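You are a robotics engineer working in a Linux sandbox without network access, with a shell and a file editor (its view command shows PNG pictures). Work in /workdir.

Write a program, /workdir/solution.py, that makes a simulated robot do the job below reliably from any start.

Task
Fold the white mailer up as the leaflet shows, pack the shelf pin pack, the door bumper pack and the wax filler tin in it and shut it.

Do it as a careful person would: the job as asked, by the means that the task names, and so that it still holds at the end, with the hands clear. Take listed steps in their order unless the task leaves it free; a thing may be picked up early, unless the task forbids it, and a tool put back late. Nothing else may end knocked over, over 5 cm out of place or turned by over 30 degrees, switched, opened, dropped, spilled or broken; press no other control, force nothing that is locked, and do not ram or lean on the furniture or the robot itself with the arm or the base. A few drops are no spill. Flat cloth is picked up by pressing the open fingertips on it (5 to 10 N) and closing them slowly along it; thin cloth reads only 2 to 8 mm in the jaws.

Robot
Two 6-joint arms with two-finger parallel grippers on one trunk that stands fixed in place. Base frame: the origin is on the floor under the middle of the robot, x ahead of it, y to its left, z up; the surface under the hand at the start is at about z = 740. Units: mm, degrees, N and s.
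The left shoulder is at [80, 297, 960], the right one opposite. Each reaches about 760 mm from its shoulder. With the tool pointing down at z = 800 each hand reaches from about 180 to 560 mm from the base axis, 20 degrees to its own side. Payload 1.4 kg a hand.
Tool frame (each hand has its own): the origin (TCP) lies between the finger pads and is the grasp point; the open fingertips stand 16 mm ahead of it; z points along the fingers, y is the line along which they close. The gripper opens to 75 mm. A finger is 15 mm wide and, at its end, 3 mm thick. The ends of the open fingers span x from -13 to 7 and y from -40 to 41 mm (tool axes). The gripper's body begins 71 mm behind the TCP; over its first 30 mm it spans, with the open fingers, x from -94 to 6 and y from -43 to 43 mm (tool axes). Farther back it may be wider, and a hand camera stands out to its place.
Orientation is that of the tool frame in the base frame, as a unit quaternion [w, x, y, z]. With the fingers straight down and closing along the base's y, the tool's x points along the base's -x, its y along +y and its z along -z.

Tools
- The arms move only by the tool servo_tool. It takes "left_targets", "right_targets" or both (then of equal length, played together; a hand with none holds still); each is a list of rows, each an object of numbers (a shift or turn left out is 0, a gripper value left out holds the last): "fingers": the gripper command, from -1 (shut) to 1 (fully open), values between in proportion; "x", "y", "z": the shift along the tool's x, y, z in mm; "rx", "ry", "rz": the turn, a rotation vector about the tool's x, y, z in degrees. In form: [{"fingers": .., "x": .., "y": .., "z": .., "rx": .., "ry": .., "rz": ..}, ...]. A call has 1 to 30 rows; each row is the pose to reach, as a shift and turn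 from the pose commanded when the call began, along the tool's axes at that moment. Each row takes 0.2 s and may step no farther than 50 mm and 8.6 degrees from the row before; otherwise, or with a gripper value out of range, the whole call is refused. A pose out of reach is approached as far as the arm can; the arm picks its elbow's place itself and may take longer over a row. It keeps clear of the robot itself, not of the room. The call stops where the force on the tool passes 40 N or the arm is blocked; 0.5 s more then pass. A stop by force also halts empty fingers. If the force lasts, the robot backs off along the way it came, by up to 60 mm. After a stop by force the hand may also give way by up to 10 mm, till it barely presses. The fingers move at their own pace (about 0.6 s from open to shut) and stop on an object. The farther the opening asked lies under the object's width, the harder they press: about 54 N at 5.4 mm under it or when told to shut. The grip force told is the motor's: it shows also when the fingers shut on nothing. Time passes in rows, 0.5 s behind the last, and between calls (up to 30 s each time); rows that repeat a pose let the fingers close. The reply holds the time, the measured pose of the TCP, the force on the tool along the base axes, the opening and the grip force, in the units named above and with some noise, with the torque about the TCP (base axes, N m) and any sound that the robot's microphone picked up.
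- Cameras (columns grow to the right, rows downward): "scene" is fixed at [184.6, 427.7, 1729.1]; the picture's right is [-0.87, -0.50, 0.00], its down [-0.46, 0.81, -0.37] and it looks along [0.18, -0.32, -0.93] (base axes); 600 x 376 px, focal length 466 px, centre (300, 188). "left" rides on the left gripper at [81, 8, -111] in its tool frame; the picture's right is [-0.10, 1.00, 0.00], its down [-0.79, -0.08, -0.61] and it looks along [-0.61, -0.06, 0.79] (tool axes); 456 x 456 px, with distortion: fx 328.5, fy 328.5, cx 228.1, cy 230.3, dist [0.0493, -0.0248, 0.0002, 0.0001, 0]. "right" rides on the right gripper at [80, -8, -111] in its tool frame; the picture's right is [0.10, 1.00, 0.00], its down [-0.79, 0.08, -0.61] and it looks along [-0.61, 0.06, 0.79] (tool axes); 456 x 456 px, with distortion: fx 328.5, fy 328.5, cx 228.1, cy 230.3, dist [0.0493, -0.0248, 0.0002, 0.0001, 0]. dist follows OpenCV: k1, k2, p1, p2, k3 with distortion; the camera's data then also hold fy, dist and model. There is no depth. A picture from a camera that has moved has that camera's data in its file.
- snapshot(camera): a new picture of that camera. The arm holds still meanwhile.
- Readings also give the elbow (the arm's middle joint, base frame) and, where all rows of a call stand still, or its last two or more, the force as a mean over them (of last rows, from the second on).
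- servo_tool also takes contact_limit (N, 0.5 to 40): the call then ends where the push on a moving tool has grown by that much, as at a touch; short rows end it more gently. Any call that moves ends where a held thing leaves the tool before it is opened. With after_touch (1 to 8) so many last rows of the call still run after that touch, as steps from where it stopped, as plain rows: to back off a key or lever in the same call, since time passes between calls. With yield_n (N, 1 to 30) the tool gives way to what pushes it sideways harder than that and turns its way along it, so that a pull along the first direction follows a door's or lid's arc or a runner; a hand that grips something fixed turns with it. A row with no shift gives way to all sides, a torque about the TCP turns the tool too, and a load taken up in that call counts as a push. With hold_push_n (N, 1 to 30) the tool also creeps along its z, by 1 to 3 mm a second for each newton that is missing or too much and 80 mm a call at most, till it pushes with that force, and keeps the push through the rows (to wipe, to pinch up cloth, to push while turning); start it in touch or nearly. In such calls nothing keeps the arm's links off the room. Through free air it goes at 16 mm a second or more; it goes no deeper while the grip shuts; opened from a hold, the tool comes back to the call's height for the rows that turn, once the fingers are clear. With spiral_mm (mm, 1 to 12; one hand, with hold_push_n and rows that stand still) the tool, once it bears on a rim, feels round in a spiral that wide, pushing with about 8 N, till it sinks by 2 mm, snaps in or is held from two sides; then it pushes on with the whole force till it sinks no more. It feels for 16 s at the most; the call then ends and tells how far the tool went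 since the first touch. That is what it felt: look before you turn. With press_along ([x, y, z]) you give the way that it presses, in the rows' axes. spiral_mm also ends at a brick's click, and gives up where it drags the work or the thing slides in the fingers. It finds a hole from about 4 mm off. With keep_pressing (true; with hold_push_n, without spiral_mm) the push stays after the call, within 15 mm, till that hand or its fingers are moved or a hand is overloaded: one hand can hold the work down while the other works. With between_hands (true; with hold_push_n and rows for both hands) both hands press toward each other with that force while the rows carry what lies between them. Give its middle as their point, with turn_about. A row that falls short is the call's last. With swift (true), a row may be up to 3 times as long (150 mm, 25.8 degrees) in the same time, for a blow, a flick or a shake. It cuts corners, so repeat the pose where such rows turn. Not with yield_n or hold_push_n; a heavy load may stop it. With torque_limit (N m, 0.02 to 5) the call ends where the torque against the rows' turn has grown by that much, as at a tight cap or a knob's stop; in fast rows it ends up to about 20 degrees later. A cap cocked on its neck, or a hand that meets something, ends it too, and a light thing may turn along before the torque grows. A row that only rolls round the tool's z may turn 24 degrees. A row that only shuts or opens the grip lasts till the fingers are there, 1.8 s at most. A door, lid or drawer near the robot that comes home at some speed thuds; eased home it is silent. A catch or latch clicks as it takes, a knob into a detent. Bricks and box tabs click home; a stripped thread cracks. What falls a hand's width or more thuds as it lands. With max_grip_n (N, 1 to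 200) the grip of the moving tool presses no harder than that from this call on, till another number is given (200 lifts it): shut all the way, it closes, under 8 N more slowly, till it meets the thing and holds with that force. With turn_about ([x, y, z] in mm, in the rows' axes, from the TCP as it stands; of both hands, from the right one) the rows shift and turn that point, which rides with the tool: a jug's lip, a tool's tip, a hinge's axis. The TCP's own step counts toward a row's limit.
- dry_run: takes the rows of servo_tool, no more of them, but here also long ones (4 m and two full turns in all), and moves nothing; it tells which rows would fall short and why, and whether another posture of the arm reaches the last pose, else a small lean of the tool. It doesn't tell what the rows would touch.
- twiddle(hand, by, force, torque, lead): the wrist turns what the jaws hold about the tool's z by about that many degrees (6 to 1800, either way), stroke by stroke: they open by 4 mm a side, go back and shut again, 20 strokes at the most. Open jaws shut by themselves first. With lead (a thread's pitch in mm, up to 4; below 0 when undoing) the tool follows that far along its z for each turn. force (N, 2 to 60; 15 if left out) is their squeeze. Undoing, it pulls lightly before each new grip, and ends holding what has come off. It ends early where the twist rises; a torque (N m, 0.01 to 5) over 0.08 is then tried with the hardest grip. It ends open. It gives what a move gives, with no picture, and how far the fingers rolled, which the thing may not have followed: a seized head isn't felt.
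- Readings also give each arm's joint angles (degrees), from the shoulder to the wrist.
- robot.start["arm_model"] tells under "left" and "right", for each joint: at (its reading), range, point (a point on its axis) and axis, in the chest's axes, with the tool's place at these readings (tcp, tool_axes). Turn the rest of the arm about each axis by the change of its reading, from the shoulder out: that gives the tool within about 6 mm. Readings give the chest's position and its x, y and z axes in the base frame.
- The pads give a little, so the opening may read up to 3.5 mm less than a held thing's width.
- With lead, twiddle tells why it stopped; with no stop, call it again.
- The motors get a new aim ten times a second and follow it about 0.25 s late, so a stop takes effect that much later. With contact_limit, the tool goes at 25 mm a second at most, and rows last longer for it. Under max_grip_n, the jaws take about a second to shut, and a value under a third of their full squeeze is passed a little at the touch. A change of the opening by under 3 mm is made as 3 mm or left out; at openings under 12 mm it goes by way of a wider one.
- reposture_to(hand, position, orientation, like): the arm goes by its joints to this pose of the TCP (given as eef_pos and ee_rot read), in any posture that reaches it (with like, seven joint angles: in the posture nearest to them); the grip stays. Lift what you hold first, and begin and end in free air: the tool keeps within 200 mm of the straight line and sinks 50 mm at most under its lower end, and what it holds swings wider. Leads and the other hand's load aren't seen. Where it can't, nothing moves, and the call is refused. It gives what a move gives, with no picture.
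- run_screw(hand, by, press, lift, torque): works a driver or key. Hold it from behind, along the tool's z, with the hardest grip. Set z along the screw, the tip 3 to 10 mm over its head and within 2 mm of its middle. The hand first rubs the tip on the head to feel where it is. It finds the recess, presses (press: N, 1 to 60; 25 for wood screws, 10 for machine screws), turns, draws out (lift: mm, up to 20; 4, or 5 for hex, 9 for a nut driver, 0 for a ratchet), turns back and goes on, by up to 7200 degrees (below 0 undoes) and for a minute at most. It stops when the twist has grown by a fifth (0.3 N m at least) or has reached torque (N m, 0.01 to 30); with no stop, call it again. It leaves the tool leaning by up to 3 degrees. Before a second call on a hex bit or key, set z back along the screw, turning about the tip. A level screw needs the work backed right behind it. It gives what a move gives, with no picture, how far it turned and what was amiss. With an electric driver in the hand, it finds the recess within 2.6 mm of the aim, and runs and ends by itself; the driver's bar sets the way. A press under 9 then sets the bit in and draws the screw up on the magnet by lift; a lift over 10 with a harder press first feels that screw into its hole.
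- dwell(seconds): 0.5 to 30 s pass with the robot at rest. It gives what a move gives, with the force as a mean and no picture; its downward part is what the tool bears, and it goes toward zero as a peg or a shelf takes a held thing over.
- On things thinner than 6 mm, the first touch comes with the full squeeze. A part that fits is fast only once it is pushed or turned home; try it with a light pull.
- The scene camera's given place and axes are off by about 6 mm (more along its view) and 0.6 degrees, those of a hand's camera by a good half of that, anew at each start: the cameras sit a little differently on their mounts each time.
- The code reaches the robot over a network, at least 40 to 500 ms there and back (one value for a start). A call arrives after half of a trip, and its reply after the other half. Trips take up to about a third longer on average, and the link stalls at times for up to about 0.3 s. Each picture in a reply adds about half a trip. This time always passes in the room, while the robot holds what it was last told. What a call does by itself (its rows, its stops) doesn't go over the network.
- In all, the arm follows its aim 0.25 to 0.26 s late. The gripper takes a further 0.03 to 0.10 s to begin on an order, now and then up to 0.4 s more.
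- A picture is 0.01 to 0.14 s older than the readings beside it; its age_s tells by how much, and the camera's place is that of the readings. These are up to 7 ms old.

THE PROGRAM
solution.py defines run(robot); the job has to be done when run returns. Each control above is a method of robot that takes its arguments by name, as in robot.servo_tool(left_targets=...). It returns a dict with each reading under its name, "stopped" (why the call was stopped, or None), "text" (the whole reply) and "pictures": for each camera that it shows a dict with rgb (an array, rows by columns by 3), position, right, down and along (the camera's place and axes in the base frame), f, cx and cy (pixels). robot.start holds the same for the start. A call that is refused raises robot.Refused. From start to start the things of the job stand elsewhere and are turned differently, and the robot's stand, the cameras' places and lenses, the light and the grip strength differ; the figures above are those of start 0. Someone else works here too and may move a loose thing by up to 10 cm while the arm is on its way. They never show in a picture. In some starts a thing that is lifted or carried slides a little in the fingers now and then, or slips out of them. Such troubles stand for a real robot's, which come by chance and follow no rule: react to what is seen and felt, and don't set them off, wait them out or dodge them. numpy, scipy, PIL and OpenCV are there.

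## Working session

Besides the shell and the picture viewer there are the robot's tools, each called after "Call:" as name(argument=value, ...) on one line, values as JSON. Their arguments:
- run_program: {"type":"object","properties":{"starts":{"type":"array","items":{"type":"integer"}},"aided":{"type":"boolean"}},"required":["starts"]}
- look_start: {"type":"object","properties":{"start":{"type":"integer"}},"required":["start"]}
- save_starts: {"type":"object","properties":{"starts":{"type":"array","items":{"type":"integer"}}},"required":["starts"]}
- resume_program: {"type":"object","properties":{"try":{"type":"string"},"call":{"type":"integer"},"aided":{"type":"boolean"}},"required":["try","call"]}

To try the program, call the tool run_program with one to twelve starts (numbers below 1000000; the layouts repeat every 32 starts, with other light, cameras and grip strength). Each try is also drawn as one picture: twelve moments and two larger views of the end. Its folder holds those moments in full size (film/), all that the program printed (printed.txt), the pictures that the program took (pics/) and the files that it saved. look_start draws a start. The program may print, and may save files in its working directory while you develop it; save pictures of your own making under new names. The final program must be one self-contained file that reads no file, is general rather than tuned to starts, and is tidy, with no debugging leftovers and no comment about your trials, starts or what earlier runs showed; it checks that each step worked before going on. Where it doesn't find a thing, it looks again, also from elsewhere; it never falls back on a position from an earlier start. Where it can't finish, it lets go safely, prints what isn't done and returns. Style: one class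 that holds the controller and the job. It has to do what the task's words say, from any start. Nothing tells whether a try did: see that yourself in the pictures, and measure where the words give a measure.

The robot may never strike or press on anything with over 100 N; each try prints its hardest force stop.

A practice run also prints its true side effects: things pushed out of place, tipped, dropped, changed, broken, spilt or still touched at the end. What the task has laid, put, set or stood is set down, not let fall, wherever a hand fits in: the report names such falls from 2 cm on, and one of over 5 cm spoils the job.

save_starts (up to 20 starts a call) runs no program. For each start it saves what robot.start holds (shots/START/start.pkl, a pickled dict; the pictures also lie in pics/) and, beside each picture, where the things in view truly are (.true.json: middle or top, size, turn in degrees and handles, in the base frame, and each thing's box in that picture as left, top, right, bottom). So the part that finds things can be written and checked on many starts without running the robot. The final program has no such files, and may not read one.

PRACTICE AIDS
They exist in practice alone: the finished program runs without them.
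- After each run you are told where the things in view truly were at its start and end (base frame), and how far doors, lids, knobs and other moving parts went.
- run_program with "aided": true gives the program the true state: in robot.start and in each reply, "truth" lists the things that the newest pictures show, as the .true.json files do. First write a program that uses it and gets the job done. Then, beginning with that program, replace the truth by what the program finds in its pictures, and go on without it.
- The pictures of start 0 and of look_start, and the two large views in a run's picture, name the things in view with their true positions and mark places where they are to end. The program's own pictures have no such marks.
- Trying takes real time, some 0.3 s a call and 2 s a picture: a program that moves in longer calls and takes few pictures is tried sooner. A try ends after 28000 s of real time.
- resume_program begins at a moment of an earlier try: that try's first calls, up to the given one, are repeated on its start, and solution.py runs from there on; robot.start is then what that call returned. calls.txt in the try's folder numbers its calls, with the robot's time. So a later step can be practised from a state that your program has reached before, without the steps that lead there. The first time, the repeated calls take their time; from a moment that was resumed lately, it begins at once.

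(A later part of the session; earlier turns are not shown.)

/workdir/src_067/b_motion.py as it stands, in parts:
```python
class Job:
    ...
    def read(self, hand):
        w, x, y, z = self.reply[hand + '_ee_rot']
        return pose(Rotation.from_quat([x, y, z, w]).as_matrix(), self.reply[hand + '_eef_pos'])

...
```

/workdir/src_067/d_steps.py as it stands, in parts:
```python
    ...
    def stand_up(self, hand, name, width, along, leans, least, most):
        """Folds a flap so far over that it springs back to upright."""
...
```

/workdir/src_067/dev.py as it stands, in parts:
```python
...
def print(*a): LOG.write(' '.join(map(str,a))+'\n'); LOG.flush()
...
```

View /workdir/v/a.png

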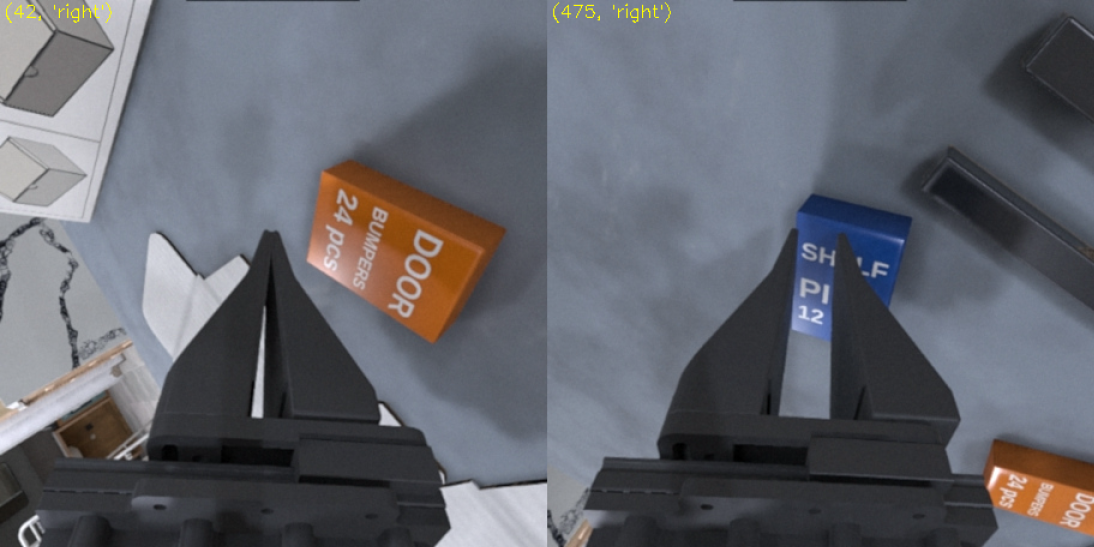

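```bash
cd /workdir && cat src/d_steps.py
```

```text
    # ---------------------------------------------------------------- moving the mailer

    def footprint(self, box):
        """Outlines of all panels, seen from above."""
        return [apply(self.panel(name, box=box), np.c_[outline, np.zeros(len(outline))])[:, :2].astype(np.float32)
                for name, (_, _, outline) in PANELS.items()]

    def swept(self, path):
        return [outline for box in path for outline in self.footprint(box)]

    def route(self, start, stops):
        """Poses that lead the mailer through stops (x, y, yaw), kept between the robot's bench
        and whatever stands at the back of the table."""
        path, at = [], unflat(start)
        for stop in stops:
            change = np.array(stop) - at
            change[2] = wrap(change[2] - 30) + 30
            n = int(max(abs(change[2]) / 8, norm(change[:2]) / 25)) + 1
            for x, y, yaw in at + np.outer(np.arange(1, n + 1) / n, change):
                xs = np.vstack(self.footprint(flat(0, 0, yaw)))[:, 0]
                path.append(flat(np.clip(x, 176 - xs.min(), self.far - xs.max()), y, yaw))
            at = at + change
        return path

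    def plan_turn(self):
        """A way for the blank to where the left hand can fold its front wall, as clear of the things as can be."""
        def merit(route):
            outlines = self.swept(route)
            return sum(min(room_at(place, outlines), 46) for place in self.things.values())

        x, y, yaw = unflat(self.box)
        return max((self.route(self.box, [(x, aside, yaw)] * int(aside > y + 10)
                               + [(max(410, self.near + 70), aside, np.interp(aside, [150, 300], [-5, 20]))])
                    for aside in np.arange(150, self.left - 85, 15)), key=merit)

    def pointing(self, hand, p):
        """Tool pose that points down at p and leans toward the shoulder as far as the reach calls for."""
        back = np.array([60, 300 * SIGN[hand]]) - p[:2]
        return shift(*p) @ tool(heading(back) - 70 * SIGN[hand], np.interp(norm(back), [330, 680], [0, 52]), heading(back))

    def drag(self, path):
        """Slides the flat blank along as much of a path as two pressed fingertips can do at one go."""
        path, options = [self.box] + path, {}
        spots = [(x, y) for x in (-200, -125, -60, 0, 60, 125, 200) for y in (-95, -30, 30, 95, 185, 270)
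                 if abs(x) <= (200 if abs(y) < 50 else 125 if y < 100 else 60 if y < 200 else 0)]
        for hand in SIGN:
            options[hand] = []
            for spot in spots:
                poses, balls = [], []
                for p in (apply(box, (*spot, 2)) for box in path):
                    q, room = self.reach(hand, self.pointing(hand, p))
                    if room < 15 or clearance({hand: q}) < 20 or p[0] < self.near + 18 or p[1] > self.left - 15:
                        break
                    poses.append(self.place(hand, q))
                    balls.append(spheres(hand, links(hand, q)))
                options[hand].append((np.array(spot), poses, balls))
        best = (0, 0, None)
        for a, left, left_balls in options[L]:
            for b, right, right_balls in options[R]:
                gaps = [min((norm(p[:, None] - q) - r[:, None] - s).min(), p[0, 1] - q[0, 1] - 60)
                        for (p, r), (q, s) in zip(left_balls, right_balls)]
                n = np.argmax(np.array(gaps + [0]) < 25)
                best = max(best, (n, -abs(norm(a - b) - 240) - norm(a + b - (0, 90)) / 4, {L: left[:n], R: right[:n]}),
                           key=lambda choice: choice[:2])
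        n, _, poses = best
        if n < 2:
            raise Trouble('the hands find no hold to slide the blank')
        self.travel({h: shift(z=14) @ poses[h][0] for h in SIGN}, {L: 0, R: 0}, max_grip_n=20)
        self.look(L, R)
        if norm(unflat(inv(path[0]) @ self.box)) > 8:
            return
        self.move_both({h: poses[h][:1] for h in SIGN}, step=5)
        self.play({h: [self.q[h]] * 4 for h in SIGN}, forces={h: (0, 0, -7) for h in SIGN})
        with suppress(Trouble):
            for i in range(1, n, 3):
                goals = {h: poses[h][i:i + 3] for h in SIGN}
                ways = {h: unit(apply(goals[h][-1], TIP) - apply(poses[h][i - 1], TIP)) for h in SIGN}
                self.move_both(goals, forces={h: 4.5 * ways[h] - (0, 0, 7) for h in SIGN}, step=10, wait=1)
                self.box = path[min(i + 2, n - 1)]
                self.note(f'dragged {i}/{n}/{len(path)} {unflat(self.box)}', L)
                self.note('dragged', R)
        self.play({h: [self.joints(h)] * 2 for h in SIGN}, forces={h: (0, 0, 0) for h in SIGN})
        self.move_both({h: [self.raised(self.aim(h), 100)] for h in SIGN})
        self.look(L, R, doubt=14)

    def carry(self, hands, stops):
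        """Slides the mailer through poses (x, y, yaw) by what the hands hold of it."""
        held, path, at = {h: inv(self.box) @ self.aim(h) for h in hands}, [self.box], unflat(self.box)
        for stop in stops:
            n = int(abs(stop[2] - at[2]) / 10) + 1
            path += [flat(*(at + (np.array(stop) - at) * (i + 1) / n)) for i in range(n)]
            at = np.array(stop, float)
        self.move_both({h: [shift(z=3) @ B @ held[h] for B in path] + [path[-1] @ held[h]] for h in hands},
                       forces={h: (0, 0, 0) for h in hands}, step=16, swing=4)
        self.box = path[-1]

    def hold_down(self, hand, x, y, lean):
        """Pins the mailer to the table with shut fingertips at (x, y) of the box frame."""
        def at(height):
            return self.box @ shift(x, y, height) @ tool(-90, lean)

        self.approach(hand, lambda: at(14), 0, max_grip_n=20)
        self.move(hand, at(2), step=6)
        self.press(hand, 14)

    def take(self, hand, newtons, thickness=2.4):
        """Shuts the fingers on the faces of a flap or wall."""
        if abs(self.grip(hand, newtons) - thickness) > 1.3 + thickness / 6:
            raise Trouble(f'the {hand} hand has not got hold of the card')
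        self.note('gripped', hand)

    def let_go(self, hand, gap=26, rise=45):
        if norm(self.force[hand]):
            self.relax(hand)
        self.fingers(hand, gap)
        self.move(hand, self.aim(hand) @ shift(z=-rise))

    # ---------------------------------------------------------------- folding

    def pinch_up(self, hand, name, width, tilt, along=0, lean=0):
        """Creases a flap that lies on the table or stands at a slope: one fingertip presses on
        the crease, the other takes the flap's edge, and the hand tilts about the first."""
        start = self.angle[name]
        behind, spare = (2.5, 7) if start < 10 else (5.5, 14)
        span = width * cos(start) + behind - 0.5
        wide = min(74, span + spare)
        level, share = (-np.degrees(3 / wide), 0.25) if start < 10 else (2, 0)

        def at(t, gap, height=0.0, inward=0):
            return self.across(self.hinge(name), -behind - inward, 0.5 + height, t, along, lean, gap / 2)

        inward = 14 * (start < 10)          # the outer finger comes down over the flap and sweeps its place clear
        self.approach(hand, lambda: at(level, wide, 16 + width * sin(start), inward), wide, flap=name, max_grip_n=16)
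        self.move(hand, [at(level, wide, 11, inward), at(level, wide, 8)], step=12)
        self.settle(hand)
        self.move(hand, at(level, wide), step=4)
        self.contact[hand] = apply(inv(at(level, wide)) @ at(level, 2 * share * wide), TIP)
        self.press(hand, 16, 5)
        for newtons in (16, 21, 26) if start < 10 else ():       # till the fingertip has slid over the crease
            self.move(hand, at(level, span - 2), gap=width - 4.5, wait=4, max_grip_n=newtons)
            self.note('squeezed', hand)
            if self.opening(hand) < width + 0.8:
                break
        self.move(hand, at(level, span - 2), gap=0, wait=4, max_grip_n=11)
        self.note('pinched', hand)
        span = max(self.opening(hand) + 2, span - 8)
        self.contact[hand] = apply(inv(at(level, span)) @ at(level, 0), TIP)
        self.move(hand, [at(t, span) for t in np.linspace(level, tilt, 9)[1:]], swing=4)
        self.note('tilted', hand)
        self.dwell(3)
        free = min(74, width + 12)
        self.move(hand, [at(tilt, free)] * 2, gap=[0, 75], force=(0, 0, -4), wait=1)     # the arm is slower than the jaws
        self.move(hand, [at(tilt, free, 8), at(tilt / 2, free, 14), at(0, free, 18)], force=(0, 0, 0))
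        self.move(hand, at(0, free, 60))
        self.bent(name, 0.6 * (start + tilt) - 7)
        self.measure(hand, name)

    def crease(self, hand, name, width, along, lean, least):
        """Pinches a flap up till it stays at some angle."""
        for _ in range(9):
            if self.angle[name] >= least:
                return
            self.pinch_up(hand, name, width, 66 if self.angle[name] >= 10 else 46 if least > 20 else 52, along, lean)
        raise Trouble(f'the {name} flap takes no crease')

    def take_flap(self, hand, name, depth, along, leans):
        """Takes a raised flap by its faces. Tells the hand's pose in the flap's frame, after the
        mailer's place and the flap's angle have been taken from it."""
        def at(more, lean, out=0.0):
            a = self.angle[name] + more
            return self.across(self.hinge(name), (depth + out) * cos(a), (depth + out) * sin(a), a - 90, along, lean)

        way = self.choose(hand, list(product((2, 8, 14, 20), leans)), lambda *way: [at(*way, 36), at(*way)])
        self.travel({hand: at(*way, 36)}, {hand: 40}, 70)
        self.move(hand, at(*way), step=8)
        self.take(hand, 35)
        T = inv(self.hinge(name)) @ self.actual(hand)
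        x, _, z = apply(T, TIP)
        self.angle[name] = heading([-T[0, 2], -T[2, 2]])
        self.box = shift(*(x - z * cos(self.angle[name]) / sin(self.angle[name])) * self.hinge(name)[:3, 0]) @ self.box
        return inv(self.panel(name)) @ self.actual(hand)

    def stand_up(self, hand, name, width, along, leans, least, most):
        """Folds a flap so far over that it springs back to upright."""
        self.crease(hand, name, width, along, leans[0], 34)
        peak = 154
        for _ in range(5):
            if least <= self.angle[name] <= most:
                return
            top = peak if self.angle[name] < least else most - 15
            held = self.take_flap(hand, name, width - 30, along, leans)
            H = self.hinge(name)
            self.move(hand, [H @ ry(-a) @ held for a in np.linspace(self.angle[name], top, 20)], force=(0, 0, -4), wait=1)
            self.note('over', hand)
            self.dwell(8)
            self.move(hand, [H @ ry(-a) @ held for a in np.linspace(top, 92, 12)[1:]], force=(0, 0, 0))
            self.let_go(hand)
            self.bent(name, 88, 8)
            if name == 'front':
                for side in SIGN:
                    self.bent(side + ' front ear', -20, 8)
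            self.measure(hand, name)
            if top == peak:
                peak = np.clip(peak + (87 - self.angle[name]) / 0.6, 140, 166)
        raise Trouble(f'the {name} flap does not stay upright')

    def twist(self, hand, name, at):
        """Takes a flap by its faces, leads it far over through the poses `at` its angles, and back to square."""
        start = self.angle[name]
        self.move(hand, at(start), step=10)
        self.take(hand, 32)
        self.bent(name, 40)
        self.move(hand, [at(a) for a in np.linspace(start, 153.5, 24)[1:]], swing=7.5, wait=1)
        self.note('over', hand)
        if self.opening(hand) < 1:
            raise Trouble(f'the {name} has slipped from the fingers')
        self.dwell(8)
        self.move(hand, [at(a) for a in np.linspace(153.5, 92, 10)[1:]], swing=7.5)
        self.let_go(hand, 23)
        self.bent(name, 88.5, 7)

    def twist_in(self, hand, name):
        """Takes an ear of the upright front wall from above and rolls it about its crease."""
        def at(a, rise=0.0):
            H = self.hinge(name)
            up = np.sign(H[2, 1])
            return H @ ry(-a) @ shift(34, up * (38 + rise)) @ rx(-90 * up) @ tool(180)

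        self.approach(hand, lambda: at(self.angle[name], 45), 36, 93, name)
        self.twist(hand, name, at)
        self.measure(hand, name)

    def fin(self, hand, a, slant, back=0.0):
        """Tool pose that holds the back ear on the hand's side while the back wall stands at `a`."""
        aside = SIGN[hand] * (90 + 26 * cos(self.angle[hand + ' back ear']))
        return self.hinge('back') @ ry(-a) @ shift(30, aside, 26) @ ry(90 - slant) @ tool(180) @ shift(z=-back)

    def raise_back(self, hand):
        """Turns the back wall upright by the ear on the hand's side and keeps it there, pressed
        to the table. It takes two grips, as the wrist cannot follow a whole right angle."""
        def at(*where):
            return self.fin(hand, *where)

        for _ in range(4):
            start = self.angle['back']
            slant, = self.choose(hand, [(k,) for k in range(44, 92, 2)],
                                 lambda k: [at(start, k), self.raised(at(start, k, 36), 75)], room=4)
            top = min(92, 144 - slant)
            self.approach(hand, lambda: at(start, slant, 36), 30, height=75)
            self.move(hand, at(start, slant), step=8)
            self.take(hand, 50)
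            self.contact[hand] = apply(inv(self.aim(hand)) @ self.hinge('back'), [0, 90 * SIGN[hand], 0])
            self.move(hand, [at(a, slant) for a in np.linspace(start, top, 16)[1:]], force=(0, 0, -1), wait=1)
            self.note(f'raised {slant}', hand)
            if top == 92:
                self.doubt.update(lid=3, tuck=3)
                return self.bent('back', 90, 4)
            self.dwell(5)
            self.bent('back', 0.6 * top - 6, 8)
            self.move(hand, [at(a, slant) for a in np.linspace(top, self.angle['back'], 7)[1:]], force=(0, 0, 0))
            self.let_go(hand, rise=36)
            self.measure(hand, 'back')
        raise Trouble('the back wall does not come up')

    def lift_side(self, hand):
        """Takes the creased inner wall by its faces and swings the whole side upright."""
        def at(a, most, lean, reach=36.0):
            slope = min(a + max(self.angle[hand + ' inner'] + 3, 34), most)
            x, z = 71.8 * cos(a) + reach * cos(slope), 71.8 * sin(a) + reach * sin(slope)
            return self.across(self.hinge(hand + ' outer'), x, z, slope - 90, 0, lean)

        if self.angle[hand + ' outer'] > 25:
            return self.approach(hand, lambda: self.across(self.hinge(hand + ' outer'), 50, 135, -20, 0, 24), 50, 135)
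        way = self.choose(hand, list(product((104, 96, 89, 82), (24, 18, 30))),
                          lambda *way: [at(0, *way, 90), at(0, *way), at(85, *way)], over=18)
        self.approach(hand, lambda: at(0, *way, 90), 28, flap=hand + ' inner')
        self.move(hand, at(0, *way), step=10)
        self.take(hand, 30)
        self.bent(hand + ' outer', 20, 2)
        self.move(hand, [at(a, *way) for a in range(5, 86, 5)], step=12)
        self.note(f'lifted {way}', hand)
        self.dwell(4)
        self.move(hand, [at(a, *way) for a in range(75, 44, -10)], step=14)
        self.fingers(hand, 50)
        self.move(hand, at(45, *way, 85))
        self.bent(hand + ' outer', {L: 42, R: 36}[hand], 6)
        self.bent(hand + ' top', 2)
        self.doubt[hand + ' top'], self.doubt[hand + ' inner'] = 2, 6

    def roll_side(self, hand):
        """One finger pushes the inner wall over the top while the other drops outside the outer
        wall; the palm then presses the tabs home as the jaws close on both walls."""
        self.look(hand)
        H, rest = self.hinge(hand + ' outer'), self.angle[hand + ' outer']
        bend = self.angle[hand + ' inner'] + self.angle[hand + ' top'] + 1

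        def at(outer, bent, lean=47, along=24):
            bent = max(bent, bend)
            tilt, gap = (np.interp(bent, (28, 36, 45, 70, 95, 120, 140, 155), values)
                         for values in ((48, 46, 42, 30, 16, 6, 0, 0), (58, 64, 68, 70, 66, 56, 42, 30)))
            x, _, z = apply(ry(-outer) @ shift(65) @ ry(-bent / 4) @ shift(6.8) @ ry(-bent * 3 / 4), (50, 0, -2))
            return self.across(H, x, z, -min(48, tilt + max(0, 90 - outer)), along, lean, gap / 2), gap

        poses, gaps = zip(at(rest, bend, 28, 14), at(60, bend + 3, 34, 20), at(80, bend + 8, 40, 23), at(92, 45, 45),
                          at(93, 70), at(93, 95), at(92, 120), at(91, 140), at(90, 155))
        beside = H @ shift(22, 0, -4) @ inv(H) @ at(rest, bend, 25, 10)[0]
        self.move(hand, [shift(z=35) @ beside, beside], gap=gaps[0])
        for part, angle in (('outer', 50), ('top', 30), ('inner', 75)):        # where they spring to if let go
            self.bent(f'{hand} {part}', angle)
        self.move(hand, list(poses), gap=list(gaps), step=9, swing=4)
        self.note('rolled', hand)
        self.move(hand, self.across(H, -3.25, 16, 0, 24, 47), gap=[10], step=3, wait=2, force=(0, 0, -3), max_grip_n=50)
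        for tries, lean in enumerate((0, 0, 2, 2, -6, 2)):
            if lean and hand == L:
                crease = self.hinge('back')
                self.move(R, crease @ ry(lean) @ inv(crease) @ self.aim(R), wait=2)
            if self.latch(hand, tries % 2):
                return
        raise Trouble(f'the {hand} side does not click into its slots')

    def latch(self, hand, squeezed):
        """Presses a rolled side down with the palm while the jaws guide its walls, just wide
        enough or lightly squeezing; tells whether it clicks."""
        def bear(newtons):
            sunk = apply(self.actual(hand), PALM)[2] - apply(T, PALM)[2]
            self.move(hand, shift(z=sunk) @ T, force=self.box[:3, :3] @ (0, newtons / 5, -newtons), wait=5)
            self.note(newtons, hand)

        self.heard = ''
        self.take(hand, 50, 8.6)
        self.relax(hand)
        self.relax(hand)
        self.fingers(hand, 15, 3)
        self.contact[hand] = PALM
        T = shift(*self.box[:3, 1] * (-36 - apply(inv(self.box) @ self.aim(hand), PALM)[1])) @ self.aim(hand)
        bear(6)
        for tries in range(5):
            if tries:
                self.fingers(hand, 15, 4)
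            self.fingers(hand, 0 if squeezed else 9.8, 8 if squeezed else 6, max_grip_n=4 if squeezed else 14)
            self.note('jaws', hand)
            if self.opening(hand) < 11.3 and self.reply[hand + '_grip_force'] < 10:
                break
        for newtons in (13, 18, 22, 25, 28, 31, 34, 37):
            if 'click' not in self.heard and norm(self.reply[hand + '_force']) < 31:
                bear(newtons)
        self.press(hand, 8, 4)
        return 'click' in self.heard

    def lock_side(self, hand, lifted=lambda: None):
        """Rolls a side round both ears till its tabs click into the floor."""
        def lock():
            if 'click' not in self.heard:
                self.lift_side(hand)
                lifted()
                self.roll_side(hand)

        self.heard = ''
        self.persist(hand, lock, hand + ' outer')
        for part, angle in (('outer', 90), ('top', 80), ('inner', 100), ('front ear', 90), ('back ear', 90)):
            self.fix(f'{hand} {part}', angle)
        self.fix('front', 89.5)
        self.fix('back', {L: 88, R: 90}[hand])

    def take_wall(self, hand):
        """Takes the finished side wall on the hand's side from above."""
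        def at(rise=0.0):
            return self.across(self.hinge(hand + ' outer'), -3.4, 44 + rise, 0, -14, 26)

        self.approach(hand, lambda: at(40), 36)
        self.move(hand, at(), step=10)
        self.take(hand, 40, 8.6)

    # ---------------------------------------------------------------- the steps

    def step_calibrate(self):
        shots = self.calibrate()
        self.near = self.table_edge(shots)
        corners = np.vstack(self.footprint(self.box))
        self.far, self.left = max(corners[:, 0].max(), 685), max(corners[:, 1].max(), 340)
        self.bench = (385, np.clip(self.left - 200, 170, 205), -90)
        self.find(*SIZES)
        self.right = min(self.table_side(shots) + 52, -80)
        self.things = {name: self.things[name] for name in SIZES}

    def to_bench(self):
        return [(400, self.bench[1] + 30, -50), self.bench]

    def step_clear(self):
        """Puts aside the things that lie where the blank is to go."""
        enough = dict.fromkeys(self.things, 44)
        for _ in range(10):
            route = self.plan_turn()
            now, turning = self.footprint(self.box), self.swept(route)
            behind = np.float32([(520, -30), (900, -30), (900, 300), (520, 300)])       # the raised lid will bar this
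            later = self.swept(self.route(route[-1], self.to_bench())) + [behind]
            name = next((name for name, place in self.things.items() if room_at(place, later) < enough[name]
                         or room_at(place, turning) < min(enough[name], room_at(place, now) - 4)), None)
            if name is None:
                return
            outlines = now + turning + later
            enough[name] = min(44, room_at(self.fetch(name, outlines), outlines) - 10)
        raise Trouble('there is no room to fold the blank')

    def step_turn(self):
        """Turns the blank till its front wall lies to the right, where the left hand can fold it."""
        for _ in range(8):
            route = self.plan_turn()
            if (abs(unflat(inv(self.box) @ route[-1])) < (20, 30, 10)).all():
                return self.park(R)
            self.drag(route)
        raise Trouble('the blank does not turn')

    def step_front(self):
        self.stand_up(L, 'front', 64.3, -35, (0, 6, 12, 18), 84.5, 90)

    def step_carry(self):
        """Slides the blank by its front wall to where both hands reach it."""
        for _ in range(4):
            off = unflat(inv(flat(*self.bench)) @ self.box)
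            if (abs(off) < (10, 12, 4)).all():
                return
            self.take_flap(L, 'front', 34, -35, (0, 6, 12, 18))
            self.carry([L], self.to_bench()[int(off[2] < 45):])
            self.let_go(L)
            self.doubt['front'] = 6
            self.look(L, doubt=8)
        raise Trouble('the blank does not get to its place')

    def step_front_ears(self):
        self.hold_down(R, 200, 25, 38)
        for name in (R + ' front ear', L + ' front ear'):
            for _ in range(3):
                if self.angle[name] < 75:
                    self.twist_in(L, name)
            if self.angle[name] < 75:
                raise Trouble(f'the {name} does not stay in')

    def step_crease_sides(self):
        self.park(R)
        for side in (R, L):
            self.crease(L, side + ' inner', 65, 33, 10, 15)

    def step_back_ears(self):
        for side in (R, L):
            self.stand_up(L, side + ' back ear', 55.9, 34, (16, 22), 78, 97)

    def step_left_side(self):
        """Raises the back wall, hands it over to the right hand and rolls the left side."""
        def hand_over():
            self.press(L, 5)
            self.approach(R, lambda: self.fin(R, 90, 44, 50), 34, doubt=12)
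            self.move(R, self.fin(R, 90, 44), step=8)
            self.take(R, 50)
            self.contact[R] = apply(inv(self.aim(R)) @ self.hinge('back'), [0, -90, 0])
            self.carry([L, R], [(412, self.bench[1], -90)])

        if self.angle[L + ' outer'] == 90:
            return
        self.hold_down(R, 128, -25, 42)
        self.persist(L, lambda: self.raise_back(L), 'back')
        self.persist(R, hand_over)
        self.let_go(L)
        H = self.hinge('back')
        self.move(R, H @ ry(4) @ inv(H) @ self.aim(R), force=(0, 0, -10), wait=3)
        self.note('held', R)
        self.lock_side(L)
        if self.gap[L] < 16:
            self.grip(L, 30)
        self.let_go(R)

    def step_right_side(self):
        """Holds the mailer by its finished side and rolls the other."""
        def bring():
            self.carry([L], [(max(385, self.near + 50), 120, -90)])
            self.press(L, 10)

        if self.angle[R + ' outer'] == 90:
            return
        if self.gap[L]:
            self.take_wall(L)
        self.lock_side(R, bring)
        self.let_go(R, 24)
        self.let_go(L, 24)
        self.park(L)
```

```bash
cd /workdir && cat src/f_lid.py
```

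```text
    # ---------------------------------------------------------------- shutting

    def pin(self, hand, x=80, y=-34):
        """Holds the box down with shut fingers laid on the front end of a side wall."""
        def at(rise=0.0):
            side = 90 + 105 * SIGN[hand]
            return self.box @ shift(-x * SIGN[hand], y, 69 + rise) @ tool(side + 110 * SIGN[hand], 57, side)

        if norm(self.force[hand]):
            return
        self.approach(hand, lambda: at(14), 0, max_grip_n=20)
        self.move(hand, at(10))
        self.settle(hand)
        self.move(hand, at(), step=5)
        self.press(hand, 9)
        self.note('pinned', hand)

    def fold_wing(self, hand):
        name = hand + ' wing'

        def at(a, back=0.0):
            H = self.hinge(name)
            up = np.sign(H[2, 1])
            return H @ ry(-a) @ shift(36, up * 82) @ rx(-90 * up) @ tool(0, 38) @ shift(z=-back)

        self.approach(hand, lambda: at(self.angle[name], 45), 40, 185, name)
        self.twist(hand, name, at)
        self.look(hand)

    def step_wings(self):
        for hand, other in ((R, L), (L, R)):
            if self.angle[hand + ' wing'] >= 82:
                continue
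            self.park(other)
            self.take_wall(hand)
            x, y, yaw = {L: (378, 30, -95), R: (372, -12, -81)}[hand]
            self.carry([hand], [(max(x, self.near + 42), y, yaw)])
            self.let_go(hand, 30, 40)
            self.move(hand, shift(0, 60 * SIGN[hand], 20) @ self.aim(hand))
            self.look(hand, doubt=8)
            self.pin(other)
            for _ in range(3):
                if self.angle[hand + ' wing'] < 82:
                    self.fold_wing(hand)
            if self.angle[hand + ' wing'] < 82:
                raise Trouble(f'the {hand} wing does not stay in')
            self.fix(hand + ' wing', self.angle[hand + ' wing'])
            if hand == R:
                self.park(R, L)

    def step_tuck(self):
        def at(lid, a, back=0.0, along=0):
            H = self.hinge('tuck', {**self.angle, 'lid': lid})
            return self.across(H, (38 + back) * cos(a), (38 + back) * sin(a), a - 90, along, 40)

        self.step_wings()
        if self.angle['tuck'] > 35:
            return
        self.pin(R)
        self.approach(L, lambda: at(self.angle['lid'], self.angle['tuck'], 14, -100), 50, height=215)
        lid, start = self.angle['lid'], self.angle['tuck']
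        self.move(L, at(lid, start), step=14)
        self.take(L, 35)
        self.move(L, [at(*stage) for stage in np.linspace((lid, start), (-14, 90), 16)[1:]], wait=1)
        self.note('over', L)
        self.dwell(7)
        self.move(L, [at(*stage) for stage in np.linspace((-14, 90), (3, 47), 7)[1:]])
        self.fingers(L, 30)
        self.move(L, at(3, 47, 28))
        self.bent('lid', 0, 4)
        self.bent('tuck', 46, 8)
        self.look(L, R)
        self.move(L, shift(-20, 0, 25) @ self.aim(L))
        if self.angle['tuck'] <= 35:
            raise Trouble('the tuck takes no crease')

    def jaws(self, lid, bend, depth, slack=0.0, reach=34):
        """Tool pose and opening with one fingertip on the tuck and the other behind the lid,
        `depth` under their crease."""
        near, far = apply(ry(-bend), (reach, 0, -1.5))[::2], np.array([-depth, -1.5 - slack])
        H = self.hinge('tuck', {**self.angle, 'lid': lid})
        return self.across(H, *near, heading(far - near), 0, 32, norm(far - near) / 2), norm(far - near)

    def thumb(self, lid, tilt=0, gap=58):
        """Tool pose with one fingertip on the lid and the other free before it."""
        H = self.hinge('tuck', {**self.angle, 'lid': lid})
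        return self.across(H, -36, -1.5, tilt - lid - 90, 0, 32, -gap / 2)

    def open_lid(self):
        """Bends a half shut lid back up, with one finger before the edge of the tuck."""
        def at(lid, before=0):
            H = self.hinge('tuck', {**self.angle, 'lid': lid})
            edge, tilt = apply(ry(-self.angle['tuck']), (57, 0, 0))[::2], np.interp(lid, (0, 50), (8, 30))
            return self.across(H, *edge, tilt - lid - 90, 0, 32, 37.5 - before) @ shift(z=26)

        self.pin(R, 83, -54)                            # clear of the wing
        self.approach(L, lambda: at(self.angle['lid'], 14) @ shift(z=-50), 75, 215)
        start = self.angle['lid']
        self.bent('lid', 14)
        self.move(L, [at(start, 14)] + [at(lid) for lid in np.linspace(start, -16, 8)], step=12, swing=4)
        self.note('opened', L)
        self.dwell(8)
        self.move(L, [at(lid) for lid in np.linspace(-6, 28, 4)] + [at(28, 8) @ shift(z=-55)], step=14)
        self.doubt['tuck'] = 16
        self.measure(L, 'lid', 'tuck')

    def lower_lid(self):
        """Clamps the tuck under the lid between the fingers and leads it down behind the front wall."""
        def follow(down, *stages):
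            poses, gaps = zip(*(self.jaws(max(angle, min(angle + lid - 3, 38)), *rest) for angle, *rest in stages))
            self.bent('lid', max(lid, 0.6 * stages[-1][0] - 8))       # where they spring to if let go
            self.bent('tuck', max(bend, 0.6 * stages[-1][1] - 16))
            self.move(L, list(poses), gap=list(gaps), force=(0, 0, -down), step=5, swing=3, wait=1)
            self.note(f'{stages[-1]}', L)
            if norm((self.actual(L) - self.aim(L))[:3, 3]) > 28:
                raise Trouble('the lid does not follow the hand')

        self.pin(R)
        lid, bend = self.angle['lid'], self.angle['tuck']
        first = (bend, -34 * cos(bend), 14)
        T, gap = self.jaws(lid, *first)
        self.travel({L: shift(-50, 0, 40) @ T}, {L: gap}, 215, max_grip_n=40)
        self.move(L, [shift(-20, 0, 32) @ T, shift(z=14) @ T])
        self.settle(L)
        closing = [(12, 72, -10, 15), (12, 90, 0, 15), (13, 105, 11, 12), (15, 120, 23, 6), (18, 135, 35), (18, 140, 36)]
        follow(0, (2, *first), (10, bend + 8, -34 * cos(bend + 8), 14))
        follow(2, *(stage for stage in closing if stage[1] > min(bend + 8, 130)))
        follow(2, (26, 136, 36), (36, 132, 36))
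        self.travel({R: shift(0, -60, 30) @ self.aim(R)}, height=85)
        follow(3, (50, 130, 36), (62, 128, 36))
        follow(3, (68, 124, 36), (74, 112, 36))
        T = self.aim(L)
        self.close_in({L: T}, (6, 6, 12))
        self.note('closed in', L)
        lead = self.aim(L) @ inv(T)
        self.bent('lid', 50)
        self.bent('tuck', 76)
        self.move(L, [lead @ self.thumb(75, 25, 48), lead @ self.thumb(76, 10)], gap=[48, 58], step=4, swing=3, wait=1)
        self.note('released', L)
        self.move(L, [lead @ self.thumb(82), lead @ self.thumb(90)], step=4, swing=3, wait=1)

    def step_lid(self):
        """Shuts the lid, presses it home and sees whether it stays."""
        if self.angle['lid'] < (62 if self.doubt['lid'] <= 4 else 45):
            if self.angle['lid'] > 27:
                self.open_lid()
            self.step_tuck()
            self.lower_lid()
        else:
            self.approach(L, lambda: shift(z=25) @ self.thumb(self.angle['lid']), 58, 170)
            self.move(L, [self.thumb(a) for a in np.linspace(self.angle['lid'], 90, 5)], step=4, swing=3, wait=1)
        self.note('down', L)
        self.press(L, 7, 5)
        self.press(L, 15, 6)
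        self.note('pressed', L)
        height = apply(self.actual(L), TIP)[2] - TABLE
        self.move(L, shift(z=70) @ self.aim(L), force=(0, 0, 0), step=8)
        self.park(R)
        self.fix('lid', 91)
        self.fix('tuck', 88)
        with suppress(Trouble):
            if 55 < height < 72 and self.look(L, doubt=8) > 0.52:
                return self.park(L)
        self.bent('lid', 52)
        self.bent('tuck', 58)
        raise Trouble('the lid does not stay shut')

    # ---------------------------------------------------------------- the job

    def free(self, hand):
        """Lets go of the mailer and lifts the hand out over it."""
        tip = apply(inv(self.box) @ self.aim(hand), TIP)
        with suppress(Trouble):
            self.let_go(hand, 75 if self.opening(hand) > 16 else self.opening(hand) + 22)
        for height in (120, 180, 235) if norm(tip[:2]) < 130 else (120,):
            with suppress(Trouble):
                self.move(hand, self.raised(self.aim(hand), height), step=15)

    def withdraw(self):
        """Sets down or lets go of what the hands hold and takes them aside."""
        self.told = dict.fromkeys(SIGN)
        for hand in SIGN:
            with suppress(Trouble):
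                self.relax(hand)
        if self.load and self.gap[R] == 0 and self.holds(self.load[0]):
            with suppress(Trouble):
                self.move(R, [self.raised(self.aim(R), 100), self.gate()], by_joints=True, step=24)
                self.put(*self.load, 55)
        self.load = None
        for hand in sorted(SIGN, key=self.opening, reverse=True):       # the one that holds the mailer down goes last
            if not self.parked(hand):
                self.free(hand)
                self.park(hand, height=0)

    def recover(self):
        """Finds out anew how the mailer and the things lie."""
        self.withdraw()
        if self.left:
            loose = [name for name in PANELS if name in self.doubt or ('wing' in name and self.angle[name])]
            self.doubt = dict.fromkeys(loose, 20)
            with suppress(Trouble):
                self.look(doubt=16)
            self.doubt = dict.fromkeys(loose, 20)       # one view alone may fit two angles
            hand = L if self.box[1, 3] > 0 else R
            self.face(hand, apply(self.box, (0, 0, 30)), 190)
            self.look(hand, doubt=12)
            with suppress(Trouble):
                self.measure(hand, *loose)
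            self.withdraw()

    def attempt(self, step, mend):
        """Carries out a step; if it meets with trouble, mends matters and does it again."""
        for tries in range(1, 4):
            try:
                if tries > 1:
                    mend()
                return step()
            except (Trouble, self.robot.Refused) as trouble:
                self.troubled(trouble)
                if tries == 3:
                    raise

    def persist(self, hand, step, *flaps):
        """Attempts a step with one hand while the other goes on holding the mailer down."""
        def anew():
            self.press(L if hand == R else R, 10)
            self.free(hand)
            self.doubt.update(dict.fromkeys(flaps, 20))
            with suppress(Trouble):
                self.measure(hand, *flaps)

        self.attempt(step, anew)

    def run(self):
        """Takes the steps in their order. If one fails for good, lets go and tells what is not done."""
        steps = [(self.step_calibrate, 'find the blank and the things'),
                 (self.step_clear, 'make room'),
                 (self.step_turn, 'turn the blank'),
                 (self.step_front, 'raise the front wall'),
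                 (self.step_carry, 'bring the blank before both hands'),
                 (self.step_front_ears, 'fold the front ears in'),
                 (self.step_crease_sides, 'crease the sides'),
                 (self.step_back_ears, 'fold the back ears in'),
                 (self.step_left_side, 'raise the back wall and lock the left side'),
                 (self.step_right_side, 'lock the right side'),
                 (self.step_pack, 'pack the things'),
                 (self.step_wings, "fold the lid's wings in"),
                 (self.step_tuck, 'crease the tuck'),
                 (self.step_lid, 'shut the lid')]
        for k, (step, _) in enumerate(steps):
            try:
                self.attempt(step, self.recover)
            except (Trouble, self.robot.Refused) as trouble:
                with suppress(Trouble, self.robot.Refused):
                    self.withdraw()
                print(f'Gave up: {trouble}. Not done: {", ".join(words for _, words in steps[k:])}.')
                return
        print('The mailer is folded, packed and shut.')


def run(robot):
    Job(robot).run()
```

```bash
cd /workdir && cut -c1-170 runs/067_start216/log.txt | head -120
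```

```text
== calibrate [0] t=0
[3] look calibrate 1.00 e[-11.3  -6.8   0.7]  B(401,188,-149,0)
  inject 24 [('front', 'pinched'), ('wings', 'over')]
[37] look calibrate 1.00 e[-11.1  -6.7   0.7] 
  bias [-1.2 -0.9  0. ] L [-0.3  0.   0.2 -1.1  0.4 -2.2] R [ 0.5  0.5  0.8  2.5 -1.6  0.8] edge 252.0
[39] sight shel [ 498. -141.   96.] e[1. 3. 2.]
[39] sight door [ 499. -221.  108.] e[1. 3. 1.]
[39] sight wax  [ 348. -153.    0.] e[ 2.  2. -0.]
  side -237.0
== clear [39] t=78
== turn [39] t=78
[44] look drag 0.97 
[47] dragged 1/17/19 [ 400.6  180.9 -124.7] l [-122 23 1] e[3 -7 -1] F[2 4 8] g0.0/0 B(399,188,-129,0)
[47] dragged r [131 40 1] e[6 10 -1] F[1 -3 6] g0.0/0
[48] dragged 4/17/19 [ 376.7  174.7 -100.8] l [-123 18 1] e[2 -12 -1] F[2 5 4] g0.0/0 B(374,186,-110,0)
[48] dragged r [134 37 1] e[9 7 -1] F[0 -4 6] g0.0/0
[49] dragged 7/17/19 [377.  168.5 -76.8] l [-126 20 0] e[-1 -10 -2] F[1 5 6] g0.2/1 B(364,183,-92,0)
[49] dragged r [131 35 2] e[6 5 0] F[1 -3 5] g0.0/0
[50] dragged 10/17/19 [405.5 162.4 -52.9] l [-130 16 0] e[-5 -14 -2] F[-1 3 8] g0.2/1 B(377,170,-73,0)
[50] dragged r [128 30 2] e[3 0 0] F[-1 -6 7] g0.0/0
[51] dragged 13/17/19 [408.3 156.2 -28.9] l [-130 23 0] e[-5 -7 -2] F[1 4 8] g0.2/1 B(381,157,-55,0)
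[51] dragged r [125 35 4] e[0 5 2] F[1 -4 6] g0.0/0
  [56] TROUBLE left hand out of reach, approached as far as the arm can: row 1 (row 1: the arm would meet the other arm; shor @ drag:1099 step_turn:1427
[59] then l [-133 -6 0] e[0 0 0] F[2 2 3] g0.0/0 B(378,148,-48,0)
[59] then r [108 43 5] e[-10 -3 -95] F[1 3 1] g0.0/0
[75] look recover 0.85  B(357,145,-53,0)
[78] look recover 1.00 
[80] look recover 1.00 
[99] look drag 0.96 
[102] dragged 1/7/7 [401.1 146.6 -29. ] l [7 176 1] e[7 -9 -1] F[5 -5 11] g0.0/0 B(392,160,-41,0)
[102] dragged r [65 -29 1] e[5 1 -1] F[-3 -2 5] g0.0/0
[103] dragged 4/7/7 [410. 150.  -5.] l [15 173 -1] e[15 -12 -3] F[7 -2 10] g0.0/0 B(391,165,-28,0)
[103] dragged r [61 -25 3] e[1 5 1] F[-2 -2 6] g0.0/0
[108] look drag 0.99 
[112] look drag 0.97  B(393,165,-28,0)
[115] dragged 1/4/4 [410. 150.  -5.] l [70 169 0] e[10 -16 -2] F[6 -3 10] g0.0/0 B(401,160,-18,0)
[115] dragged r [-61 -36 0] e[-1 -6 -2] F[-3 4 7] g0.0/0
[120] look drag 0.94 
[124] look drag 0.95 
[127] dragged 1/3/3 [410. 150.  -5.] l [66 171 -1] e[6 -14 -3] F[5 -5 12] g0.0/0 B(404,158,-15,0)
[127] dragged r [-65 -37 1] e[-5 -7 -1] F[-1 5 6] g0.0/0
[132] look drag 0.94 
== front [134] t=254
[137] look pinch_up 1.00 
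[143] squeezed l [-31 -96 0] e[4 -5 -1] F[0 -1 14] g61.0/1
[144] pinched l [-30 -99 0] e[5 -8 -1] F[0 -1 13] g52.8/8 front:1
  [144] TROUBLE injected pinched @ note:2071 pinch_up:1161 crease:1179 stand_up:1201 step_front:1431
[147] then l [-30 -99 0] e[5 -8 -1] F[0 -1 13] g52.8/8
[147] then r [-37 -686 202] e[1 -5 2] F[0 0 1] g0.0/0
[157] look recover 1.00 front=1(+0~20)?  B(403,160,-15,0) front:0
[160] look recover 1.00 front=-0(-0~2) 
[162] look recover 1.00 
[174] look pinch_up 1.00 front=1(+1~2) 
[180] squeezed l [-37 -95 0] e[-2 -4 -1] F[1 -1 14] g61.7/13
[181] pinched l [-37 -95 0] e[-2 -4 -1] F[1 -1 14] g61.7/14
[182] tilted l [-37 -83 23] e[-2 -2 -2] F[-3 2 20] g61.0/11 front:48
[188] look pinch_up 1.00 front=24(+1~2)  front:23
[192] look pinch_up 1.00 front=25(+1~2) 
[198] pinched l [-34 -94 3] e[1 -7 0] F[1 -1 14] g59.5/14 front:22
[199] tilted l [-34 -72 28] e[1 -3 -2] F[-3 0 20] g56.2/11 front:89
[205] look pinch_up 0.97 front=50(+0~2)  B(399,158,-16,0) front:50
[209] gripped l [-46 -84 29] e[-11 -1 0] F[1 -1 0] g2.4/34 B(400,154,-17,0) front:52
[210] over l [-48 -37 25] e[-2 -6 8] F[1 0 11] g5.8/36 B(396,153,-16,2) rfe:-14 front:145 back:2 lfe:-14
[216] look stand_up 0.95 front=91(+0~2) rfe=-20(+6~8) lfe=-20(+6~8)  B(392,145,-17,0) rfe:-26 front:91 back:-0 lfe:-26
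[219] gripped l [-47 -69 27] e[-12 -10 -9] F[1 1 0] g2.4/33 B(389,137,-16,0) front:96
[220] over l [-50 -74 27] e[-3 -6 0] F[-1 2 6] g2.4/33 B(385,130,-17,0) rfe:-24 front:77
[226] look stand_up 0.97 front=92(+0~2) rfe=-20(+4~8) lfe=-28(-2~2)  B(381,129,-16,0) front:92
[229] gripped l [-49 -70 29] e[-14 -11 -7] F[1 1 0] g2.4/35 B(378,120,-15,0) front:96
[230] over l [-54 -76 28] e[-5 -8 0] F[-3 2 5] g2.4/35 B(372,112,-16,0) front:77
[236] look stand_up 0.97 front=92(+0~2) rfe=-20(+3~8) lfe=-28(-1~2)  B(370,112,-15,0) rfe:-23 front:92
[239] gripped l [-49 -69 31] e[-14 -10 -5] F[0 1 1] g2.4/34 B(367,103,-15,0) front:96
[240] over l [-54 -75 31] e[-5 -6 0] F[-1 2 4] g2.4/34 B(361,96,-15,0) front:76
[246] look stand_up 0.97 e[2.3 0.9 0.6] front=91(-0~2) rfe=-20(+2~8) lfe=-28(-1~2)  B(358,95,-15,0) front:92
[249] gripped l [-47 -68 35] e[-12 -9 -1] F[-1 1 1] g2.4/34 B(356,87,-14,0) front:96
[250] over l [-52 -76 34] e[-5 -6 0] F[-1 3 3] g2.4/33 B(350,80,-14,0) front:77
[256] look stand_up 0.97 front=91(-0~2) rfe=-20(+2~8) lfe=-28(-2~2)  B(348,79,-14,0) front:92
  [256] TROUBLE the front flap does not stay upright @ stand_up:1221 step_front:1431
[259] then l [-44 -55 83] e[-4 -5 3] F[0 -1 -2] g26.4/0
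[259] then r [-11 -602 204] e[2 -4 2] F[1 0 0] g0.0/0
[269] look recover 0.89 front=92(+0~2)? rfe=-20(+0~20)? lfe=-28(+0~20)? 
[272] look recover 0.95 front=92(+0~2) rfe=-21(+0~2) lfe=-28(-2~20) 
[274] look recover 0.95 lfe=-28(-2~20) 
[277] look recover 0.92 lfe=-26(-0~2) 
[287] gripped l [-47 -68 34] e[-12 -9 -2] F[0 0 1] g2.4/33 B(345,70,-14,0) front:96
[288] over l [-52 -77 33] e[-5 -7 1] F[-1 3 2] g2.4/34 B(339,61,-14,0) front:77
[294] look stand_up 0.96 e[2.1 1.1 0.4] front=91(-0~2) rfe=-20(+2~8) lfe=-29(-2~2)  B(336,63,-14,0) front:92
[297] gripped l [-48 -70 36] e[-13 -10 0] F[0 1 1] g2.4/33 B(333,54,-14,0) front:95
[298] over l [-54 -77 35] e[-6 -7 0] F[-5 3 3] g2.4/34 B(326,46,-13,0) front:76
[304] look stand_up 0.96 front=91(-0~2) rfe=-20(+1~8) lfe=-28(-2~2)  B(323,47,-14,0) front:92
[307] gripped l [-47 -68 37] e[-12 -8 1] F[0 0 1] g2.4/34 B(320,38,-14,0) front:96
[308] over l [-52 -76 37] e[-5 -5 1] F[-1 2 3] g2.4/33 B(314,33,-13,0) rfe:-21 front:76
[314] look stand_up 0.96 e[2.5 0.7 0.9] front=91(-0~2) rfe=-20(+1~8) lfe=-28(-1~2)  front:92
[317] gripped l [-50 -66 37] e[-15 -6 1] F[1 1 3] g2.4/34 B(314,26,-15,0) front:94
[318] over l [-54 -70 36] e[-3 1 1] F[-2 5 2] g2.4/33 B(312,23,-16,0) rfe:-19 front:75
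[324] look stand_up 0.95 e[2.6 0.7 0.1] front=91(-0~2) rfe=-20(+0~8) lfe=-28(-1~2)  front:92
[327] gripped l [-46 -64 36] e[-11 -5 1] F[1 0 2] g2.4/34 B(312,18,-18,0) front:95
[328] over l [-49 -70 36] e[-4 0 1] F[-2 4 2] g2.4/33 B(310,16,-19,0) front:75
[334] look stand_up 0.95 e[2.4 1.4 0.6] front=91(-0~2) rfe=-20(+0~8) lfe=-30(-3~2)  front:92
  [334] TROUBLE the front flap does not stay upright @ stand_up:1221 step_front:1431
[337] then l [-45 -63 87] e[-4 -3 5] F[1 -1 -1] g26.4/0
[337] then r [58 -536 207] e[3 -3 2] F[0 1 0] g0.0/0
  File stand_up:1221 < step_front:1431 < attempt:1912 < run:2053
Trouble('the front flap does not stay upright')
```

```bash
cd /workdir && python3 - <<'E'
import glob,re
rows=[]
for f in sorted(glob.glob('runs/0[56]*_start*/log.txt')):
    t=open(f).read()
    m=re.search(r'== front \[.*?(== carry|\Z)',t,re.S)
    if not m: continue
    s=m[0]
    res=re.findall(r'look stand_up.*? front=(\d+)',s); over=re.findall(r'over l .*?front:(\d+)',s); e=re.findall(r'gripped l \[.*?\] e(\[.*?\])',s)
    ears=re.search(r'== front_ears \[.*?(== crease|\Z)',t,re.S)
    n=len(re.findall('over l',ears[0])) if ears else 0
    rows.append(f"{f[5:17].replace('_start',':').split('/')[0]} {'>'.join(over)}->{','.join(res)} e{e[0] if e else ''} n{n}")
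for i in range(0,len(rows),3): print(' | '.join(r.ljust(44) for r in rows[i:i+3]))
E
```

```text
051:32 -> e n0                               | 051:45 -> e n0                               | 051:61 145->91 e[-2 4 -2] n2                
053:64 144->90 e[0 3 -2] n2                  | 053:66 144->89 e[-1 2 1] n2                  | 053:68 144->90 e[-1 4 -1] n2                
053:71 145->89 e[1 10 1] n2                  | 053:72 144->89 e[2 7 1] n2                   | 053:74 146->90 e[-2 4 -2] n2                
053:77 144->89 e[-3 3 -2] n2                 | 053:84 144->89 e[-1 4 -1] n2                 | 053:88 144->90 e[-1 2 -1] n2                
053:93 145->89 e[-7 2 2] n2                  | 054:101 146->89 e[-3 7 -4] n2                | 054:102 145->89 e[-1 3 -1] n2               
054:105 144->89 e[-1 3 -1] n2                | 054:107 144->89 e[-2 4 -2] n2                | 054:110 144->90 e[1 5 -3] n2                
054:113 144->90 e[-1 3 0] n2                 | 054:117 146->89 e[-1 4 -2] n2                | 054:118 144->90 e[-3 4 -4] n2               
054:122 143->88 e[-2 3 -2] n2                | 054:123 144->89 e[2 4 1] n2                  | 054:125 145->89 e[-6 1 2] n2                
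054:99 146>75->90,89 e[-1 3 -3] n2           | 055:140 144->90 e[-1 3 -2] n2                | 055:143 145->89 e[-2 4 0] n2                
055:144 146>75->90,90 e[-1 4 -2] n2          | 055:146 144->89 e[-1 3 -3] n2                | 055:147 143->89 e[-3 0 0] n2                
055:151 144->89 e[-1 4 0] n2                 | 055:153 144->89 e[-2 3 0] n2                 | 055:155 144->90 e[-1 3 -2] n2               
055:156 144->90 e[-1 3 0] n2                 | 055:157 145->88 e[-3 2 2] n2                 | 055:159 144->90 e[-2 4 -2] n2               
056:156 144->90 e[-1 3 0] n2                 | 056:158 145->89 e[-2 3 -1] n2                | 056:160 145->89 e[-1 2 -2] n2               
056:161 145->90 e[-2 10 -8] n2               | 056:162 143->89 e[-2 2 -1] n2                | 056:164 144->90 e[-1 2 -1] n2               
056:167 144->89 e[0 6 -3] n2                 | 056:168 145->90 e[1 7 -3] n2                 | 056:170 144->90 e[-2 2 2] n2                
056:173 145->89 e[-2 3 -2] n2                | 056:180 144->89 e[-1 3 -2] n2                | 056:184 144>75->90,90 e[-2 4 -1] n2         
058:100 144->89 e[-1 3 -2] n2                | 058:101 144->90 e[-1 3 -2] n2                | 058:186 143->88 e[-1 3 -1] n2               
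058:187 144->90 e[2 4 0] n2                  | 058:188 144->90 e[-1 3 -1] n2                | 058:189 145->89 e[-5 1 1] n2                
058:190 145->89 e[-1 3 -2] n2                | 058:191 144->89 e[-2 4 -1] n2                | 058:192 144->90 e[-2 2 -1] n2               
058:193 145>75->90,90 e[-4 1 1] n2           | 058:194 143->89 e[-1 4 0] n2                 | 058:195 144->90 e[-1 2 -1] n2               
063:196 144>148->90 e[-2 3 -1] n2            | 063:198 144->89 e[-1 5 0] n2                 | 063:199 144->89 e[1 6 -2] n2                
063:200 145>75->90,90 e[0 6 -2] n2           | 063:201 146->90 e[-2 3 -1] n2                | 063:202 144->90 e[-4 2 -3] n2               
063:203 144->89 e[-3 4 -6] n2                | 063:204 144->90 e[-1 4 0] n2                 | 063:205 146->89 e[-2 2 -4] n2               
063:206 144>75->90,89 e[-1 3 -1] n2          | 063:207 144->90 e[-1 3 0] n2                 | 067:208 144->89 e[-2 4 -2] n2               
067:209 146->90 e[-3 3 -1] n2                | 067:210 144->89 e[-1 4 -1] n2                | 067:211 144->89 e[-1 2 -2] n2               
067:212 144->90 e[-2 3 -2] n2                | 067:213 146->89 e[-1 3 -2] n2                | 067:214 145->89 e[-2 4 -3] n2               
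067:215 144>75->90,90 e[-2 4 -1] n2          | 067:216 145>77>77>76>77>77>76>76>75>75->91,92,92,91,91,91,91,91,91,91 e[-11 -1 0] n0 | 067:217 146->89 e[0 2 0] n2                 
067:229 145->90 e[0 3 -2] n2                 | 067:230 146->90 e[-1 4 -2] n2               
```

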